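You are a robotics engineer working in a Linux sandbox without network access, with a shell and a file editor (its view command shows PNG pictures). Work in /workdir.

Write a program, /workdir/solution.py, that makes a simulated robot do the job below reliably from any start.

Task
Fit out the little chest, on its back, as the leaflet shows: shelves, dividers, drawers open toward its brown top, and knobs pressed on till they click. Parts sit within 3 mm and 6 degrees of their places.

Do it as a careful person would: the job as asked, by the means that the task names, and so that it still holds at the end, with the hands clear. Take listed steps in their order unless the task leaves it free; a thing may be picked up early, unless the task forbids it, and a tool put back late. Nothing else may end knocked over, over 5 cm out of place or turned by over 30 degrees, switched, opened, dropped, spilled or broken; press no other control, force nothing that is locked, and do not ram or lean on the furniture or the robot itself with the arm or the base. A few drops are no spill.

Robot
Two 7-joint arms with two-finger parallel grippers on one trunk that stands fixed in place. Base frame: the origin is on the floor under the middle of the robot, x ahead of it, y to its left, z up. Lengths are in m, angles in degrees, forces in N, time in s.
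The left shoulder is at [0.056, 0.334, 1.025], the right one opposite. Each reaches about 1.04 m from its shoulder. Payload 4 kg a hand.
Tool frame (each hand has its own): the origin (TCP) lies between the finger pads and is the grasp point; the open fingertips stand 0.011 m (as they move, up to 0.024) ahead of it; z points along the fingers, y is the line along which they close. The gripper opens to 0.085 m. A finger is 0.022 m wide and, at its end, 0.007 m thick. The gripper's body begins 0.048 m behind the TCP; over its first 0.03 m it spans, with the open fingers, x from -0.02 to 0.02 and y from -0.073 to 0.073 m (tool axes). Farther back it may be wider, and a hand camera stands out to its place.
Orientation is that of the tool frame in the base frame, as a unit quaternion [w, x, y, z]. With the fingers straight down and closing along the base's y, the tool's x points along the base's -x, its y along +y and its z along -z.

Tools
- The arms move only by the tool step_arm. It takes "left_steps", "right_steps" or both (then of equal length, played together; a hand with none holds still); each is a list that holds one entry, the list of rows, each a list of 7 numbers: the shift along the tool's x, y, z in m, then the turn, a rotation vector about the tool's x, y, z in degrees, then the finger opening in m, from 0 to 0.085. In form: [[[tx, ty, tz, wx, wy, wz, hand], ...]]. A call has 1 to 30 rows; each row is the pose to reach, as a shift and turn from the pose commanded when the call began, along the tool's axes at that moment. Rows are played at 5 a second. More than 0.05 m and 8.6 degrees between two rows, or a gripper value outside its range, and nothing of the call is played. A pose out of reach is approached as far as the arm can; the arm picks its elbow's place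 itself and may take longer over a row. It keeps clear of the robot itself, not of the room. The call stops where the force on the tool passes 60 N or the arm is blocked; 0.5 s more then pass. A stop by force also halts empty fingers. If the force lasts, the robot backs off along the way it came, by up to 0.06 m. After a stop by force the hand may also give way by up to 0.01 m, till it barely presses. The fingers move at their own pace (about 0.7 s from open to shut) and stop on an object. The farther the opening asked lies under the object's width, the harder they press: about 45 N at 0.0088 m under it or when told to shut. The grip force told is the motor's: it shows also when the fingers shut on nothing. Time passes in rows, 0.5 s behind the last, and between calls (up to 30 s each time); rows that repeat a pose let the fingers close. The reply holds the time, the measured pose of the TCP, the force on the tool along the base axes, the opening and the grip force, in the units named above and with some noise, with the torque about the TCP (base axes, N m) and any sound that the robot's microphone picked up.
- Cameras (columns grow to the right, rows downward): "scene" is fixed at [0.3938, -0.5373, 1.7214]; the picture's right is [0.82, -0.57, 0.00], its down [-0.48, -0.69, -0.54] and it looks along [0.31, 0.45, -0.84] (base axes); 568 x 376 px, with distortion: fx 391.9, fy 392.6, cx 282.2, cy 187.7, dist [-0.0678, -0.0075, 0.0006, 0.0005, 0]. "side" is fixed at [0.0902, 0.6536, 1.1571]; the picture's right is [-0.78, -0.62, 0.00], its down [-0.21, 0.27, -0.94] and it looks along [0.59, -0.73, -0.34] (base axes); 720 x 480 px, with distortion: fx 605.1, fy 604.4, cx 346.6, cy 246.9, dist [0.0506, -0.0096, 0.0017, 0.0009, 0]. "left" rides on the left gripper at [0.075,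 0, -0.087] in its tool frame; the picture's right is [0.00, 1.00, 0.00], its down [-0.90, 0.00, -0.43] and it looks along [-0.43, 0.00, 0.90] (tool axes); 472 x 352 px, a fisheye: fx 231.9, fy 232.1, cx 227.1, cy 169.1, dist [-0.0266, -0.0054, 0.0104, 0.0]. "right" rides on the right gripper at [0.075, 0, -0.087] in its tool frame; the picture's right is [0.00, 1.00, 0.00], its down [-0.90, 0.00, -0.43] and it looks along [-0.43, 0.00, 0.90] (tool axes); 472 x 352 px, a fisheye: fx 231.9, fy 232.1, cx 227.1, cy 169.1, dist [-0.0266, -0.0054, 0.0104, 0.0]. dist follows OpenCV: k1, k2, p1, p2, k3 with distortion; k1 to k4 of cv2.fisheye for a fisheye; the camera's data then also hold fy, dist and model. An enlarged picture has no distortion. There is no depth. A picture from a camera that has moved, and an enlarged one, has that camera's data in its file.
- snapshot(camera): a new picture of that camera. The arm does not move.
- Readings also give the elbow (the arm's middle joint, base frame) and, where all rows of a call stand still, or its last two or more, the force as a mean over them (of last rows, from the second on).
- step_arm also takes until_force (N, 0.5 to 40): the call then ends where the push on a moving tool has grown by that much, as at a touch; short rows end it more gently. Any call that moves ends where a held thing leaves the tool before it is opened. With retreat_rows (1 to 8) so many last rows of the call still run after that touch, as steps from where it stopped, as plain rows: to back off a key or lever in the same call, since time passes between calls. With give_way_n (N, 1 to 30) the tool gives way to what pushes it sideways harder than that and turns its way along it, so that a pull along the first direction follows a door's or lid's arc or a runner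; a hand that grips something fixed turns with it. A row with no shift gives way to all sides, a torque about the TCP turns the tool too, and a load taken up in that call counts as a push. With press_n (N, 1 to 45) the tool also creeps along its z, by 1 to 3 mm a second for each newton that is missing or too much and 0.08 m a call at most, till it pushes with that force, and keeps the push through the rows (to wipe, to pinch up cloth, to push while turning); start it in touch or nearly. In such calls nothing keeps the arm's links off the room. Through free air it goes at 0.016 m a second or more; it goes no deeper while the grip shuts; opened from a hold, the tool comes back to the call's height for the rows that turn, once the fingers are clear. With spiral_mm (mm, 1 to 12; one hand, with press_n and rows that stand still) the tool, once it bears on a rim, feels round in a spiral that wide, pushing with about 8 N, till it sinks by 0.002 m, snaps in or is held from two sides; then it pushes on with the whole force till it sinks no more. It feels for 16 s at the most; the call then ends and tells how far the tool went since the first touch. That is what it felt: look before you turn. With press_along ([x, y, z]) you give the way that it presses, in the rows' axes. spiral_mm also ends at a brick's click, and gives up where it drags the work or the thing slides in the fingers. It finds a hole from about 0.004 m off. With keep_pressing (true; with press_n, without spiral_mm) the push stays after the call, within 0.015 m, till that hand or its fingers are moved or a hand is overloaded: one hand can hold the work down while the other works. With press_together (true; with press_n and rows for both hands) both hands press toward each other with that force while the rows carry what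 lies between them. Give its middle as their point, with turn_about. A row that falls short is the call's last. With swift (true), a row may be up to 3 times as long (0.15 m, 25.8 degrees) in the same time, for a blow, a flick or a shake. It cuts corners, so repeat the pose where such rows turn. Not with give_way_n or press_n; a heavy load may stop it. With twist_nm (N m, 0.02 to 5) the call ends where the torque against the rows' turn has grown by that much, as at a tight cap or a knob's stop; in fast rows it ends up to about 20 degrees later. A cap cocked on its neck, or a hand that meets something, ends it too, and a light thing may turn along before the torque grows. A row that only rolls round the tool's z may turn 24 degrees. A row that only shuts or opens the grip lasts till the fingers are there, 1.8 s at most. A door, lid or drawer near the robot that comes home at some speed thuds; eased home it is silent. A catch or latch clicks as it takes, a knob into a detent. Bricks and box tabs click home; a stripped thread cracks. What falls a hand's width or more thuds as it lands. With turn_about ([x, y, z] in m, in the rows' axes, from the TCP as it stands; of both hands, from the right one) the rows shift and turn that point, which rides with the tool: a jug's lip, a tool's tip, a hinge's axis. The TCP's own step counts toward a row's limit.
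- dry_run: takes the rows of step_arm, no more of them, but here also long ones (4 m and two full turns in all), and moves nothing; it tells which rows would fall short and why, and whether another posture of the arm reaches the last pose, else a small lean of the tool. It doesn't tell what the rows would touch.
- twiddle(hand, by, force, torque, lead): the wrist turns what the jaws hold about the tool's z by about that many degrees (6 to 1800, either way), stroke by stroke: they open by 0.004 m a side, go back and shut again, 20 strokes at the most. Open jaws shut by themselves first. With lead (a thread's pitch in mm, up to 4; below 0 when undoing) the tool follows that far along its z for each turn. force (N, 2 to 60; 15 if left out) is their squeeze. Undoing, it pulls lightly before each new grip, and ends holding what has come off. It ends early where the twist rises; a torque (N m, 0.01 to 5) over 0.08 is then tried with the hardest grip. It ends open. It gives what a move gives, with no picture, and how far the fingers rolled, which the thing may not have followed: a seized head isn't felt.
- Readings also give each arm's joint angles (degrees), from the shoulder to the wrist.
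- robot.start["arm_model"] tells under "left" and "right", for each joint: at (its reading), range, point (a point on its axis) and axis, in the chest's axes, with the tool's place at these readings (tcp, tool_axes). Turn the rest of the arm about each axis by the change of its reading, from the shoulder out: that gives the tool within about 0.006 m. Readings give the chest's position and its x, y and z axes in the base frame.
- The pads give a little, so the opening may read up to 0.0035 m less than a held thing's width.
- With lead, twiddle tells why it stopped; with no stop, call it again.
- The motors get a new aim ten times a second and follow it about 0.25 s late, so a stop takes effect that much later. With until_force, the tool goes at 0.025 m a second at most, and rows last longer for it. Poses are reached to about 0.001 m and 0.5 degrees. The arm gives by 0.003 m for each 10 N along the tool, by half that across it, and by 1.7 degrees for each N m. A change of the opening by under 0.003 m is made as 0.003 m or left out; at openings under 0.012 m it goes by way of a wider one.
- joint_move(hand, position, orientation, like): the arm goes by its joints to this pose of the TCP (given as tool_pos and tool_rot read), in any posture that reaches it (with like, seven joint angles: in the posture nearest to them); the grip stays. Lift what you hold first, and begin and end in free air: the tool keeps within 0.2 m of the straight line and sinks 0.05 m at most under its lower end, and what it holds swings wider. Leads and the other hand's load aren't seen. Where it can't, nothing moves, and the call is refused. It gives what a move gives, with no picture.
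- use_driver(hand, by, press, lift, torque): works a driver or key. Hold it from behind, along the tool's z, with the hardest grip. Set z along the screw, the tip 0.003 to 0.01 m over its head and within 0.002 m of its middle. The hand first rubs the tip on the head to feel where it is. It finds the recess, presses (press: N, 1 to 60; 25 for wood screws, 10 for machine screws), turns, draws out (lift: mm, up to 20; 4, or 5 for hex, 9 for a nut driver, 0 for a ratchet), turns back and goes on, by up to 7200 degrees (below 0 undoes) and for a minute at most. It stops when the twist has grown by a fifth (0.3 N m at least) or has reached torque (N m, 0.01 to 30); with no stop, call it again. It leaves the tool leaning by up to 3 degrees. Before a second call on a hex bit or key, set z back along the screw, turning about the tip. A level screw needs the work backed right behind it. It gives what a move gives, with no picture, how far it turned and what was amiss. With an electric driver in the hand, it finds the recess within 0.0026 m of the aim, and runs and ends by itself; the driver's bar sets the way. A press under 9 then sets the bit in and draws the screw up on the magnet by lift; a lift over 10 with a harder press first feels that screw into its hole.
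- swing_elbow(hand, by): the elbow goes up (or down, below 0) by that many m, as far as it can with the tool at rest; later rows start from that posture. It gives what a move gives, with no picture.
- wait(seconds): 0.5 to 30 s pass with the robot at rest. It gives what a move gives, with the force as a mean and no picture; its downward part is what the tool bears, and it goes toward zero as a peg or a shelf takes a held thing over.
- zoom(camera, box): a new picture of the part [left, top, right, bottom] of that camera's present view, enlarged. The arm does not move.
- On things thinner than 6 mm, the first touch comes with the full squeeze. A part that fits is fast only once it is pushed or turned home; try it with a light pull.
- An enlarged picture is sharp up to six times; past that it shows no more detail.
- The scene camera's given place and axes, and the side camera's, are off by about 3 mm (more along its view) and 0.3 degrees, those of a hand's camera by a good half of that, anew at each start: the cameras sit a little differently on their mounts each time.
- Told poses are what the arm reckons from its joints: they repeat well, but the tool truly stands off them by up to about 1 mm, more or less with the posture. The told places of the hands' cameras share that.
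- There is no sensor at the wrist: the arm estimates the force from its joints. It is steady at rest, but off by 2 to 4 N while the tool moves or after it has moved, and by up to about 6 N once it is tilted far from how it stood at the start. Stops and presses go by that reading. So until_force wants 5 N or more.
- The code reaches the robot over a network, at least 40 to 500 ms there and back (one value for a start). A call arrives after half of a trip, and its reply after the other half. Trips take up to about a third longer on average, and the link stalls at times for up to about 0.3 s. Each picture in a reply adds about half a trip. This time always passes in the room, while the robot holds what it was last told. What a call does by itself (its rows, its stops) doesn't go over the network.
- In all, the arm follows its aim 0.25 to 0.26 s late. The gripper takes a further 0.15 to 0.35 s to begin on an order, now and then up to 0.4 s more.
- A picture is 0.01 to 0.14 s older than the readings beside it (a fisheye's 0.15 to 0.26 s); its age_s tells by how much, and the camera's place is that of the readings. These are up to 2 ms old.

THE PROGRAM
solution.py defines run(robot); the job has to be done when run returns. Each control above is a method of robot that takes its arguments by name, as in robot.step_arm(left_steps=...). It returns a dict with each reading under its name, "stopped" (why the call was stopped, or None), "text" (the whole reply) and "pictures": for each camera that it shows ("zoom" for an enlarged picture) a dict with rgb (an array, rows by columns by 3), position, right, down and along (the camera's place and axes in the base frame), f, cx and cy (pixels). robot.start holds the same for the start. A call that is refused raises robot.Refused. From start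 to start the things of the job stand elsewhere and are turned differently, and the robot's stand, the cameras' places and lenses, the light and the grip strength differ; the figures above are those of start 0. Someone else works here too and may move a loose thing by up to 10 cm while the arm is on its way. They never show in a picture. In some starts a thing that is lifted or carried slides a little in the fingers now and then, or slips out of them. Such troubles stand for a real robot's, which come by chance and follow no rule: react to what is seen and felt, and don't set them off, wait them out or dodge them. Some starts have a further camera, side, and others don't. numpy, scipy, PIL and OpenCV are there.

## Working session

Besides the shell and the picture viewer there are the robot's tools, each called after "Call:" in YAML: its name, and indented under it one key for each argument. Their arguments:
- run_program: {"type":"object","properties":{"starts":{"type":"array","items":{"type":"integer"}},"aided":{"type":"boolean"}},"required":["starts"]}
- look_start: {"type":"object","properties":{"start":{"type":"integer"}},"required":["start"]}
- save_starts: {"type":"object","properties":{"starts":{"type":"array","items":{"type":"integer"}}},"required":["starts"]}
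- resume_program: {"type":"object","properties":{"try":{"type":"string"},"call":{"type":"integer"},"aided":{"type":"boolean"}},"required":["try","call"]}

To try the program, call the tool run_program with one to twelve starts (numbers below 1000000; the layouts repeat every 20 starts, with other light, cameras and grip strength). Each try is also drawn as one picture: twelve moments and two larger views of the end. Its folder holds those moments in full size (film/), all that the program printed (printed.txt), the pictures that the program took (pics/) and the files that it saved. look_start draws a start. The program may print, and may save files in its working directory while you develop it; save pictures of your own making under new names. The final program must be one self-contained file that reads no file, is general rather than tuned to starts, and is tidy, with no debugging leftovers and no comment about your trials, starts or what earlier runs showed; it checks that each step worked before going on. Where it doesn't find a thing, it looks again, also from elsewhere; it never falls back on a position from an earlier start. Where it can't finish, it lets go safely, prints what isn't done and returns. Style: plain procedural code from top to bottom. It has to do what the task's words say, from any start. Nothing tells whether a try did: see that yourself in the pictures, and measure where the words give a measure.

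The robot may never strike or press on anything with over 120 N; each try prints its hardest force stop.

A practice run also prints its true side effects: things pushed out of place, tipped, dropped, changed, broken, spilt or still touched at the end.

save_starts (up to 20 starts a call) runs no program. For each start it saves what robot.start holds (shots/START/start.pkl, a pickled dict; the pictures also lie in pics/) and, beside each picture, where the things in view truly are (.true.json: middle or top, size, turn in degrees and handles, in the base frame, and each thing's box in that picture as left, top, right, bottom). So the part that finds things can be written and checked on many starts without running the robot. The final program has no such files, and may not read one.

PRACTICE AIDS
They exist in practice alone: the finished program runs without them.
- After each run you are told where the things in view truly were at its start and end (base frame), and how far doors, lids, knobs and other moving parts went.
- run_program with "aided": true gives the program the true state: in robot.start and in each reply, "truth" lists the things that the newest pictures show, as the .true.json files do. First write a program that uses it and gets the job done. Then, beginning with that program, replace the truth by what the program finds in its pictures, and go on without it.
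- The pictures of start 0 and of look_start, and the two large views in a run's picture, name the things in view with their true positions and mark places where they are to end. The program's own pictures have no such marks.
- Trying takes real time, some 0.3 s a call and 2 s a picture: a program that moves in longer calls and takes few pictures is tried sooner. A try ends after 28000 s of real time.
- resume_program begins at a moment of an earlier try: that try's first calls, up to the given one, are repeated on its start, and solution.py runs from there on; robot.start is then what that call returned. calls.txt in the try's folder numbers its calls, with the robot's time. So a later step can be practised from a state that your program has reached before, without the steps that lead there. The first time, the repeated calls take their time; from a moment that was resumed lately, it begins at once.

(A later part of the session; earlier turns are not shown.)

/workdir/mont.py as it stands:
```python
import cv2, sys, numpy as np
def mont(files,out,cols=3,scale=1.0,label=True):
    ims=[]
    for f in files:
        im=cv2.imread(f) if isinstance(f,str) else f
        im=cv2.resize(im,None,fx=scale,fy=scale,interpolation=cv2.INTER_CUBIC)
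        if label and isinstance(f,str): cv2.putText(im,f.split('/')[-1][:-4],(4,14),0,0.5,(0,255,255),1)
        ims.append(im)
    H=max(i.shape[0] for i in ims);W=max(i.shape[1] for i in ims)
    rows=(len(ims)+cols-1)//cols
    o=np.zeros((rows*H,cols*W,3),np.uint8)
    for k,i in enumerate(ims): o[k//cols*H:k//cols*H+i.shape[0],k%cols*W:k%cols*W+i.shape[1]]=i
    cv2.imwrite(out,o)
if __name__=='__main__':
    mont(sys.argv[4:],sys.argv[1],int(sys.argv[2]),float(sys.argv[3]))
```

View /workdir/v/a.png

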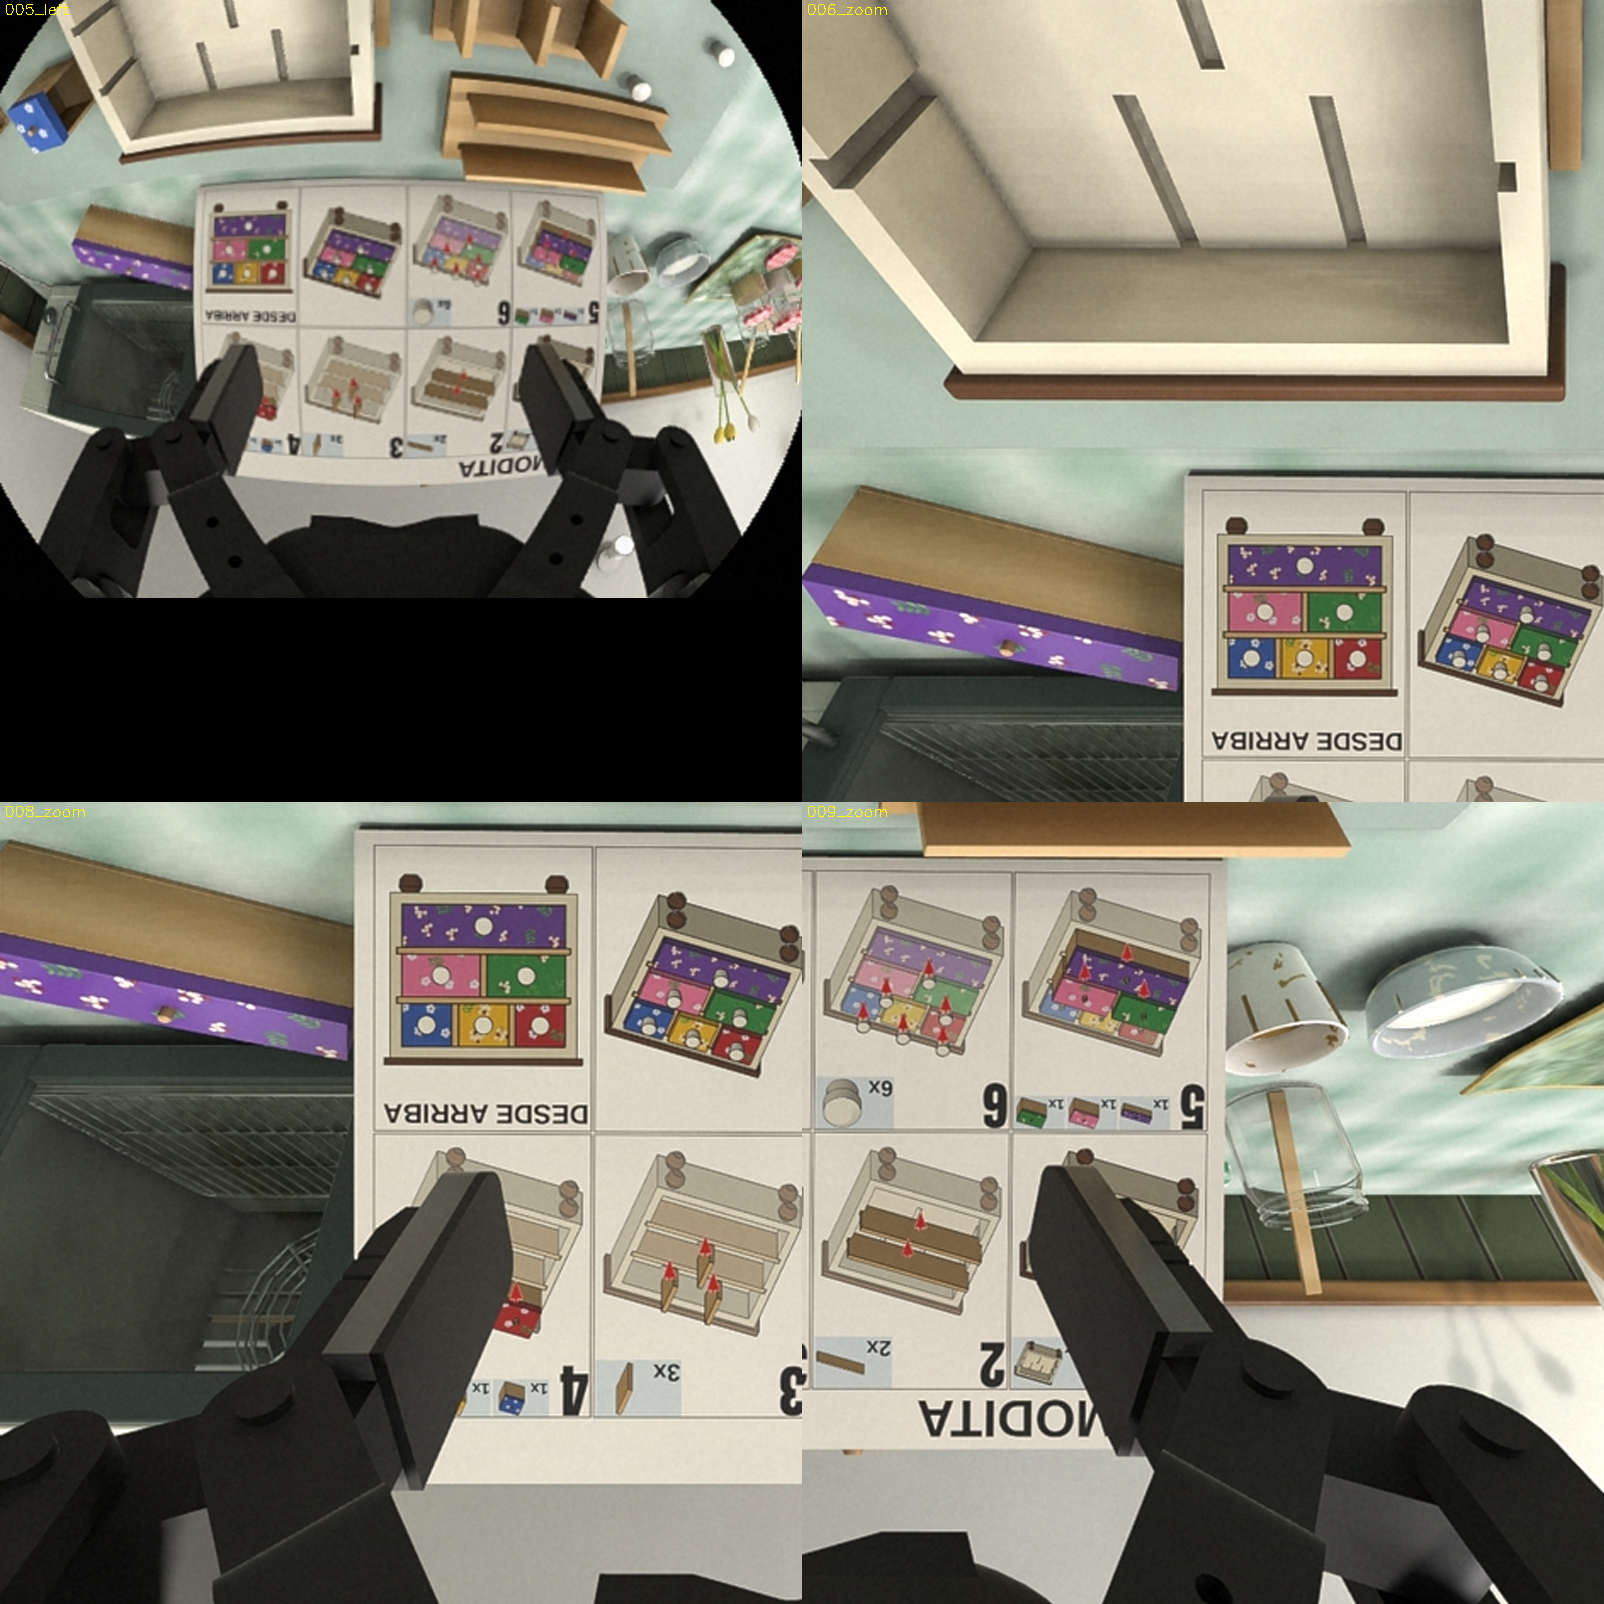

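View /workdir/v/b.png

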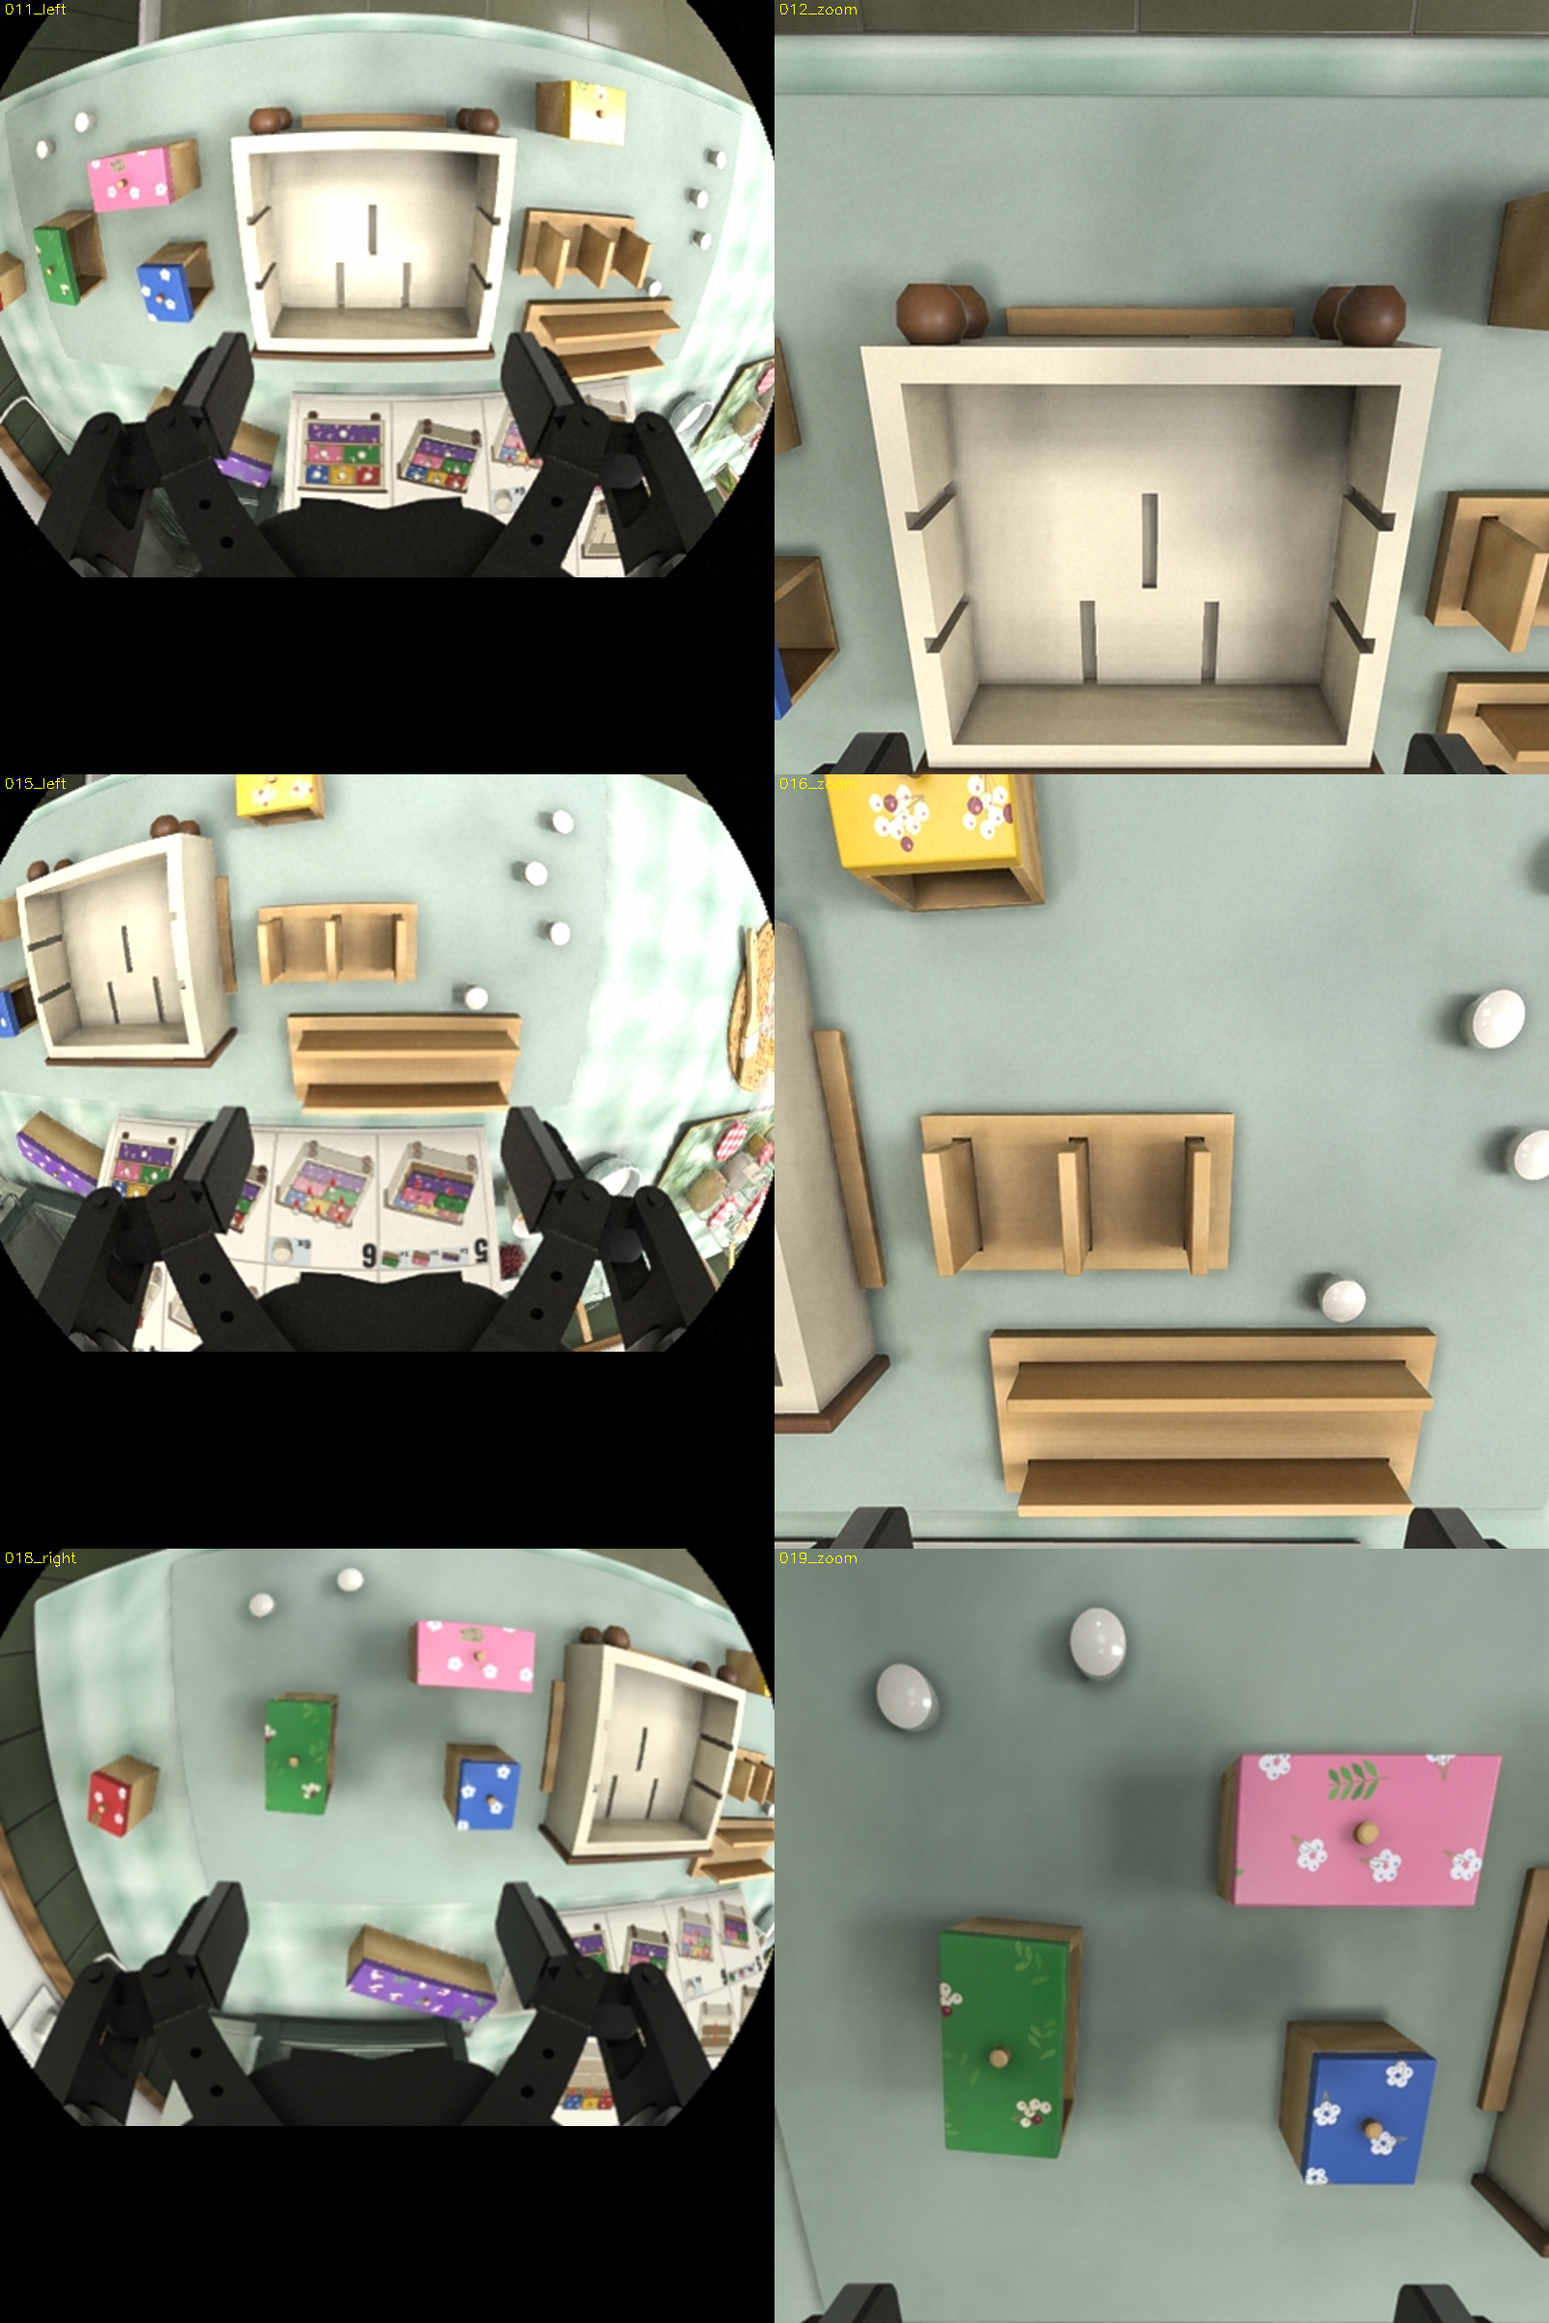

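```bash
cd /workdir; cat > base0.py <<'E'
import numpy as np, cv2, pickle, time
from scipy.spatial.transform import Rotation as Rot
def rv(v): return Rot.from_rotvec(v).as_matrix()
def Rz(a): return rv([0,0,np.radians(a)])
def Ry(a): return rv([0,np.radians(a),0])
def Rx(a): return rv([np.radians(a),0,0])
D=np.diag([-1.,1,-1])
G={}
def pose(h):
    r=G['r']; q = r[h+'_tool_rot']
    return np.array(r[h+'_tool_pos']), Rot.from_quat([q[1],q[2],q[3],q[0]]).as_matrix()
def go(h,p,R,w=0.085,step=0.045,turn=0,**kw):
    p0,R0=pose(h)
    d=R0.T@(np.array(p)-p0); v=Rot.from_matrix(R0.T@R).as_rotvec(degrees=True)
    n=int(max(np.linalg.norm(d)/step,np.linalg.norm(v)/8))+1
    rows=[list(d*k/n)+list(v*k/n)+[w] for k in range(1,n+1)]
    G['r']=r=G['robot'].step_arm(**{h+'_steps':[rows]},**kw)
    p1,R1=pose(h)
    print(h,'t',r['time'],'err',np.round((p1-p)*1000,1),np.round(Rot.from_matrix(R.T@R1).as_rotvec(degrees=True),2),r[h+'_joint angles'],r['stopped'],r[h+'_force'],r[h+'_grip_width'],r[h+'_grip_force'])
    return r
CAMP=np.array([0.075,0,-0.087])
def pix(h,P):
    p,R=pose(h); c=p+R@CAMP
    A=np.array([[0,1,0],[-.9023,0,-.4311],[-.4311,0,.9023]])@R.T
    X=(np.array(P)-c)@A.T; r=np.hypot(X[0],X[1]); th=np.arctan2(r,X[2])
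    k=G['robot'].start['pictures'][h]
    return np.array([k['cx'],k['cy']])+k['f']*th*X[:2]/r, np.linalg.norm(X)
def zoom(h,P,rad):
    u,d=pix(h,P); s=232*rad/d
    box=[int(max(0,u[0]-s)),int(max(0,u[1]-s)),int(min(471,u[0]+s)),int(min(351,u[1]+s))]
    z=G['robot'].zoom(camera=h,box=box); print('zoom',box,z['text'][:60],list(z)[:5],z['pictures']['zoom']['rgb'].shape)
    return z
def view(h,P,yaw,tilt,dist,off=-12):
    """camera looks at P; tool yaw (0: camera on the robot's side), tilt about tool y"""
    R=Rz(yaw)@D@Ry(tilt)
    a=np.radians(25.5+off); ray=R@np.array([-np.sin(a),0,np.cos(a)])
    return np.array(P)-ray*dist-R@CAMP, R
E
cat base0.py > solution.py; cat >> solution.py <<'E'
def run(robot):
    G['robot']=robot; G['r']=robot.start
    C=np.array([0.59,-0.0,0.81])
    go('right',[0.45,-0.35,1.07],D)
    for yaw,tilt,d in [(0,0,.26),(0,-20,.25),(0,15,.25),(30,10,.25),(70,10,.25),(110,10,.26),(150,20,.25),(180,30,.25),(200,45,.25)]:
        p,R=view('left',C,yaw,tilt,d)
        go('left',p,R); robot.wait(seconds=0.5); zoom('left',C,0.125)
    go('left',[0.5,0.2,1.05],Rz(100)@D)
    Y=np.array([0.642,0.384,0.81])
    for yaw,tilt,d in [(100,0,.19),(130,-30,.2),(190,-10,.2)]:
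        p,R=view('left',Y,yaw,tilt,d)
        go('left',p,R); robot.wait(seconds=0.5); zoom('left',Y,0.05)
    K=np.array([0.49,0.25,0.778])
    go('left',[0.5,0.2,1.0],Rz(100)@D)
    for yaw,tilt,d in [(90,0,.18),(30,-25,.2)]:
        p,R=view('left',K,yaw,tilt,d)
        go('left',p,R); robot.wait(seconds=0.5); zoom('left',K,0.025)
    go('left',[0.55,0.15,1.0],Rz(0)@D)
    p,R=view('right',[0.55,0.15,1.08],0,0,0.3)
    go('right',[0.5,-0.25,1.05],Rz(0)@D)
    go('right',[0.55,-0.22,1.05],Rx(70)@D)
    robot.snapshot(camera='right'); zoom('right',[0.55,0.15,1.07],0.15)
    go('left',[0.55,0.15,1.0],Rz(90)@D)
    zoom('right',[0.55,0.15,1.07],0.15)
    go('left',[0.55,0.15,1.0],Rz(90)@D,w=0.045);go('left',[0.55,0.15,1.0],Rz(90)@D,w=0.045)
    zoom('right',[0.55,0.15,1.03],0.08)
    go('left',[0.55,0.15,1.0],Rz(90)@D,w=0.0);r=go('left',[0.55,0.15,1.0],Rz(90)@D,w=0.0)
    zoom('right',[0.55,0.15,1.03],0.08)
    robot.snapshot(camera='left')
    print(r.keys())
    print(robot.dry_run(left_steps=[[[0,0.5,0,0,0,0,0.0],[0,0,0,0,0,170,0.]]]))
    print(robot.wait(seconds=0.5))
E
```

```text
(no output)
```

Call:
run_program:
  starts: [6]

```text
start 6: the program ran to its end; ended at 66 s after 61 calls; force stops 0; side effects: none; picture: runs/003_start6/film.png
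truly, at the start (base frame, m): chest shelf middle [0.665, 0.245, 0.794], turned -90.0 degrees; chest shelf middle [0.715, 0.245, 0.794], turned -90.0 degrees; chest divider middle [0.59, 0.235, 0.797], turned -90.0 degrees; chest divider middle [0.59, 0.19, 0.797], turned -90.0 degrees; chest divider middle [0.59, 0.145, 0.797], turned -90.0 degrees; red little drawer middle [0.582, -0.285, 0.803], turned -32.0 degrees; yellow little drawer middle [0.642, 0.384, 0.803], turned 31.0 degrees; blue little drawer middle [0.615, -0.17, 0.803], turned 0.0 degrees; green little drawer middle [0.705, -0.37, 0.803], turned -67.0 degrees; pink little drawer middle [0.52, -0.185, 0.803], turned -90.0 degrees; purple little drawer middle [0.735, -0.193, 0.803], turned -100.0 degrees; drawer knob middle [0.443, -0.293, 0.778], turned -106.0 degrees; drawer knob middle [0.665, -0.293, 0.778], turned -63.0 degrees; drawer knob middle [0.489, 0.249, 0.778], turned 112.0 degrees; drawer knob middle [0.584, 0.399, 0.778], turned -48.0 degrees; drawer knob middle [0.561, 0.293, 0.778], turned -96.0 degrees
truly, at the end (base frame, m): chest shelf middle [0.665, 0.245, 0.794], turned -90.0 degrees; chest shelf middle [0.715, 0.245, 0.794], turned -90.0 degrees; chest divider middle [0.59, 0.235, 0.797], turned -90.0 degrees; chest divider middle [0.59, 0.19, 0.797], turned -90.0 degrees; chest divider middle [0.59, 0.145, 0.797], turned -90.0 degrees; red little drawer middle [0.582, -0.285, 0.803], turned -32.0 degrees; yellow little drawer middle [0.642, 0.384, 0.803], turned 31.0 degrees; blue little drawer middle [0.615, -0.17, 0.803], turned 0.0 degrees; green little drawer middle [0.705, -0.37, 0.803], turned -67.0 degrees; pink little drawer middle [0.52, -0.185, 0.803],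 turned -90.0 degrees; purple little drawer middle [0.735, -0.193, 0.803], turned -100.0 degrees; drawer knob middle [0.443, -0.293, 0.778], turned -106.0 degrees; drawer knob middle [0.665, -0.293, 0.778], turned -63.0 degrees; drawer knob middle [0.489, 0.249, 0.778], turned 112.0 degrees; drawer knob middle [0.584, 0.399, 0.778], turned -48.0 degrees; drawer knob middle [0.561, 0.293, 0.778], turned -96.0 degrees
ft_wrist_torque', 'left_grip_width', 'left_grip_force', 'left_joint angles', 'left_elbow', 'right_tool_pos', 'right_tool_rot', 'right_force', 'right_wrist_torque', 'right_grip_width', 'right_grip_force', 'right_joint angles', 'right_elbow', "left joints allow a turn about the tool's z of", 'chest position', 'chest axes', 'stops so far', 'pictures'])
{'stopped': None, 'text': 'left hand would fall short: row 2 (row 2: joint 6, 7 at its end (1 is at the shoulder); short by 0.029 m and 9.0 degrees; another posture of the arm reaches the last pose)', 'left hand would fall short': 'row 2 (row 2: joint 6, 7 at its end (1 is at the shoulder); short by 0.029 m and 9.0 degrees; another posture of the arm reaches the last pose)', 'pictures': {}}
{'stopped': None, 'text': 'time: 66.0\nleft_tool_pos: [0.5497, 0.1506, 0.9994]\nleft_tool_rot: [0.001, -0.705, 0.709, 0.001]\nleft_force: [-0.7, 1.2, -1.5]\nleft_mean force: [-0.73, 1.19, -1.52]\nleft_wrist_torque: [-0.19, 0.04, 0.09]\nleft_grip_width: 0.0\nleft_grip_force: 16.5\nleft_joint angles: [3.0, 34.6, -31.2, 72.2, 17.7, 77.9, 56.9]\nleft_elbow: [0.2959, 0.3241, 1.3731]\nright_tool_pos: [0.5392, -0.2155, 1.0495]\nright_tool_rot: [0.003, 0.001, 0.896, 0.445]\nright_force: [0.6, 1.4, -0.5]\nright_mean force: [0.66, 1.33, -0.51]\nright_wrist_torque: [-0.08, 0.27, 0.23]\nright_grip_width: 0.0851\nright_grip_force: 0.0\nright_joint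 angles: [-51.4, 51.6, -72.2, 85.4, -4.4, 64.2, 174.5]\nright_elbow: [0.2558, -0.5911, 1.2909]\nchest position: [0.0001, -0.0, 1.0248]\nchest axes: [[1.0, 0.0, 0.0], [0.0, 1.0, 0.0], [0.0, 0.0, 1.0]]\nstops so far: 1', 'time': 66.0, 'left_tool_pos': [0.5497, 0.1506, 0.9994], 'left_tool_rot': [0.001, -0.705, 0.709, 0.001], 'left_force': [-0.7, 1.2, -1.5], 'left_mean force': [-0.73, 1.19, -1.52], 'left_wrist_torque': [-0.19, 0.04, 0.09], 'left_grip_width': 0.0, 'left_grip_force': 16.5, 'left_joint angles': [3.0, 34.6, -31.2, 72.2, 17.7, 77.9, 56.9], 'left_elbow': [0.2959, 0.3241, 1.3731], 'right_tool_pos': [0.5392, -0.2155, 1.0495], 'right_tool_rot': [0.003, 0.001, 0.896, 0.445], 'right_force': [0.6, 1.4, -0.5], 'right_mean force': [0.66, 1.33, -0.51], 'right_wrist_torque': [-0.08, 0.27, 0.23], 'right_grip_width': 0.0851, 'right_grip_force': 0.0, 'right_joint angles': [-51.4, 51.6, -72.2, 85.4, -4.4, 64.2, 174.5], 'right_elbow': [0.2558, -0.5911, 1.2909], 'chest position': [0.0001, -0.0, 1.0248], 'chest axes': [[1.0, 0.0, 0.0], [0.0, 1.0, 0.0], [0.0, 0.0, 1.0]], 'stops so far': 1, 'pictures': {}}
```

```bash
cd /workdir; ls runs
```

```text
002_start0
003_start6
```

```bash
cd /workdir; cut -c1-200 runs/003_start6/printed.txt | head -56; P=runs/003_start6/pics; ls $P/*zoom.png | wc -l;  python3 mont.py v/a.png 4 0.9 $(ls $P/*zoom.png)
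```

```text
right t 1.8 err [ 0.4 -0.4  0.6] [-0.11  0.    0.  ] [-28.8, 13.9, -32.8, 88.4, 7.5, 79.9, 175.4] None [2.1, 0.9, -1.3] 0.0851 0.1
left t 4.1 err [-0.4 -0.4 -1.2] [-0.11  0.11  0.11] [23.0, 52.4, -26.2, 41.1, 20.5, 89.8, 140.1] None [-0.3, 0.4, -2.0] 0.0851 0.1
zoom [115, 9, 339, 233] 1.53 times; it has an f, cx and cy of its own ['stopped', 'text', '1.53 times; it has an f, cx and cy of its own', 'pictures'] (472, 472, 3)
left t 6.5 err [0.3 0.7 1.6] [-0.13 -0.28 -0.09] [27.6, 33.6, -21.5, 81.9, 32.0, 55.4, 119.6] None [0.5, 0.4, -0.2] 0.0851 0.0
zoom [110, 3, 341, 234] 1.45 times; it has an f, cx and cy of its own ['stopped', 'text', '1.45 times; it has an f, cx and cy of its own', 'pictures'] (472, 472, 3)
left t 9.9 err [-19.1  -0.9   1. ] [ 0.23 -6.98  0.03] [27.2, 69.1, -25.1, 6.0, 19.8, 112.2, 148.7] None [0.1, 0.6, -1.1] 0.0851 0.1
zoom [110, 3, 346, 239] 1.41 times; it has an f, cx and cy of its own ['stopped', 'text', '1.41 times; it has an f, cx and cy of its own', 'pictures'] (472, 472, 3)
left t 12.4 err [-0.2  0.5 -0.7] [-0.22  0.16 -0.05] [19.7, 61.4, -26.0, 24.7, 13.9, 101.1, 118.3] None [-1.5, -0.1, -1.4] 0.0851 0.1
zoom [109, 4, 342, 236] 1.44 times; it has an f, cx and cy of its own ['stopped', 'text', '1.44 times; it has an f, cx and cy of its own', 'pictures'] (472, 472, 3)
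left t 15.3 err [0.1 0.6 0.2] [ 0.33  0.16 -0.19] [13.8, 47.4, -22.0, 53.8, 6.1, 79.1, 79.9] None [0.0, 0.4, -1.4] 0.0851 0.0
zoom [112, 4, 343, 236] 1.45 times; it has an f, cx and cy of its own ['stopped', 'text', '1.45 times; it has an f, cx and cy of its own', 'pictures'] (472, 472, 3)
left t 18.2 err [ 0.7 -0.4 -0.1] [ 0.04 -0.11  0.32] [18.9, 37.4, -12.8, 69.1, 1.4, 66.7, 41.1] None [-1.2, 0.7, -2.5] 0.0851 0.1
zoom [115, 9, 339, 232] 1.53 times; it has an f, cx and cy of its own ['stopped', 'text', '1.53 times; it has an f, cx and cy of its own', 'pictures'] (472, 472, 3)
left t 21.1 err [-0.2  0.3  0.4] [-0.25 -0.02 -0.02] [32.5, 25.3, 0.2, 95.8, 0.8, 38.8, -2.9] None [0.1, 0.5, -0.3] 0.0851 0.1
zoom [110, 4, 342, 235] 1.44 times; it has an f, cx and cy of its own ['stopped', 'text', '1.44 times; it has an f, cx and cy of its own', 'pictures'] (472, 472, 3)
left t 23.7 err [ 0.3 -0.4  0. ] [ 0.03  0.27 -0.11] [78.0, 30.8, 42.0, 103.0, 1.2, 30.6, -45.3] None [-0.7, 0.6, -3.2] 0.0851 0.0
zoom [110, 5, 342, 237] 1.45 times; it has an f, cx and cy of its own ['stopped', 'text', '1.45 times; it has an f, cx and cy of its own', 'pictures'] (472, 472, 3)
left t 27.0 err [-0.7 -0.4 -0.1] [ 0.19 -0.32  0.15] [94.3, 48.0, 50.0, 95.8, 14.2, 39.5, -89.0] None [1.2, 0.3, 0.4] 0.0851 0.1
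zoom [111, 2, 343, 234] 1.43 times; it has an f, cx and cy of its own ['stopped', 'text', '1.43 times; it has an f, cx and cy of its own', 'pictures'] (472, 472, 3)
left t 31.8 err [-0.4  0.8  0.3] [0.15 0.18 0.18] [4.9, 21.7, -16.9, 79.7, 6.2, 79.2, 58.5] None [-1.1, 1.7, -1.3] 0.0851 0.1
left t 33.7 err [0.1 1.2 1.2] [-0.15 -0.18  0.1 ] [-14.4, 44.3, -12.1, 66.8, 9.2, 69.9, 82.5] None [-1.8, 2.6, 0.1] 0.0851 0.0
zoom [166, 57, 287, 179] 3.46 times; it has an f, cx and cy of its own ['stopped', 'text', '3.46 times; it has an f, cx and cy of its own', 'pictures'] (472, 472, 3)
left t 36.7 err [ 0.1 -0.5  0.6] [ 0.18 -0.18 -0.31] [7.9, 68.5, 5.3, 20.3, 17.4, 112.4, 48.4] None [-0.4, 1.9, -1.3] 0.0851 0.1
zoom [169, 62, 285, 177] 3.66 times; it has an f, cx and cy of its own ['stopped', 'text', '3.66 times; it has an f, cx and cy of its own', 'pictures'] (472, 472, 3)
left t 40.0 err [-0.3 -0.3 -0.1] [-0.29 -0.16 -0.34] [-4.2, 50.0, 4.2, 52.8, -4.1, 87.4, -2.5] None [0.3, 0.7, -1.0] 0.0851 0.0
zoom [168, 61, 284, 177] 3.65 times; it has an f, cx and cy of its own ['stopped', 'text', '3.65 times; it has an f, cx and cy of its own', 'pictures'] (472, 472, 3)
left t 44.2 err [-1.2  1.  -1.5] [ 0.41 -0.05  0.34] [3.0, 23.9, -19.9, 86.8, 8.7, 70.6, 56.2] None [-0.4, 2.5, -1.7] 0.0851 0.0
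left t 45.5 err [-1.3  0.  -0. ] [-0.49  0.16 -0.  ] [-7.5, 31.1, -19.4, 103.6, 13.0, 48.0, 71.9] None [-0.5, 0.4, 0.0] 0.0851 0.1
zoom [192, 88, 256, 152] 6.89 times; it has an f, cx and cy of its own ['stopped', 'text', '6.89 times; it has an f, cx and cy of its own', 'pictures'] (472, 472, 3)
left t 49.1 err [ 0.  -0.5  0.3] [0.13 0.06 0.08] [13.0, 21.8, -18.1, 121.8, 53.0, 35.6, 77.3] None [-0.5, 2.3, -0.4] 0.0851 0.1
zoom [198, 91, 256, 149] 7.59 times; it has an f, cx and cy of its own ['stopped', 'text', '7.59 times; it has an f, cx and cy of its own', 'pictures'] (472, 472, 3)
left t 52.0 err [ 0.  -0.1 -0.2] [-0.34 -0.34 -0.11] [-6.5, 40.6, -53.4, 71.9, 32.3, 82.4, 136.0] None [-1.9, 2.4, -1.7] 0.0851 0.0
right t 54.0 err [ 0.3 -0.1 -0.3] [0. 0. 0.] [-12.7, 23.0, -34.3, 81.2, 12.9, 79.7, 158.1] None [0.4, 3.3, 0.1] 0.0851 0.0
right t 57.0 err [-10.8   4.7  -0.5] [17.18 -0.35 -0.1 ] [-51.3, 51.5, -72.2, 85.4, -4.4, 64.2, 174.5] stopped in row 9 (right hand): the arm was blocked (upper arm on something outside); the commande
zoom [280, 45, 437, 202] 1.50 times; it has an f, cx and cy of its own ['stopped', 'text', '1.50 times; it has an f, cx and cy of its own', 'pictures'] (472, 472, 3)
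left t 60.2 err [-0.3  0.1  0.4] [ 0.24 -0.08  0.08] [3.0, 34.4, -31.2, 72.3, 17.7, 77.8, 56.7] None [0.0, 0.7, -1.8] 0.0851 0.1
zoom [280, 45, 437, 202] 1.50 times; it has an f, cx and cy of its own ['stopped', 'text', '1.50 times; it has an f, cx and cy of its own', 'pictures'] (472, 472, 3)
left t 61.5 err [-0.2 -0.3 -0.4] [ 0.08 -0.08  0.08] [3.0, 34.5, -31.2, 72.3, 17.7, 77.8, 56.7] None [0.0, 1.1, -1.5] 0.0452 0.1
left t 62.4 err [ 0.7  0.2 -0.1] [-0.32  0.    0.08] [3.0, 34.9, -31.3, 71.5, 17.5, 78.5, 57.0] None [-1.3, 0.4, -2.3] 0.0452 0.0
zoom [296, 77, 379, 160] 3.80 times; it has an f, cx and cy of its own ['stopped', 'text', '3.80 times; it has an f, cx and cy of its own', 'pictures'] (472, 472, 3)
left t 63.9 err [ 0.  -0.3  0.6] [ 0.16  0.32 -0.24] [2.7, 34.4, -31.3, 72.3, 17.3, 77.6, 56.7] None [-0.8, 0.5, -1.3] 0.0 17.0
left t 64.7 err [-0.3  0.7 -0.7] [-0.   -0.16  0.32] [3.0, 34.6, -31.2, 72.3, 17.7, 77.9, 56.9] None [-0.7, 1.2, -1.5] 0.0 16.8
zoom [296, 77, 379, 160] 3.80 times; it has an f, cx and cy of its own ['stopped', 'text', '3.80 times; it has an f, cx and cy of its own', 'pictures'] (472, 472, 3)
dict_keys(['stopped', 'text', 'time', 'left_tool_pos', 'left_tool_rot', 'left_force', 'left_wrist_torque', 'left_grip_width', 'left_grip_force', 'left_joint angles', 'left_elbow', 'right_tool_pos', 'r
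{'stopped': None, 'text': 'left hand would fall short: row 2 (row 2: joint 6, 7 at its end (1 is at the shoulder); short by 0.029 m and 9.0 degrees; another posture of the arm reaches the last pose)',
{'stopped': None, 'text': 'time: 66.0\nleft_tool_pos: [0.5497, 0.1506, 0.9994]\nleft_tool_rot: [0.001, -0.705, 0.709, 0.001]\nleft_force: [-0.7, 1.2, -1.5]\nleft_mean force: [-0.73, 1.19, -1.52]\nleft
18
```

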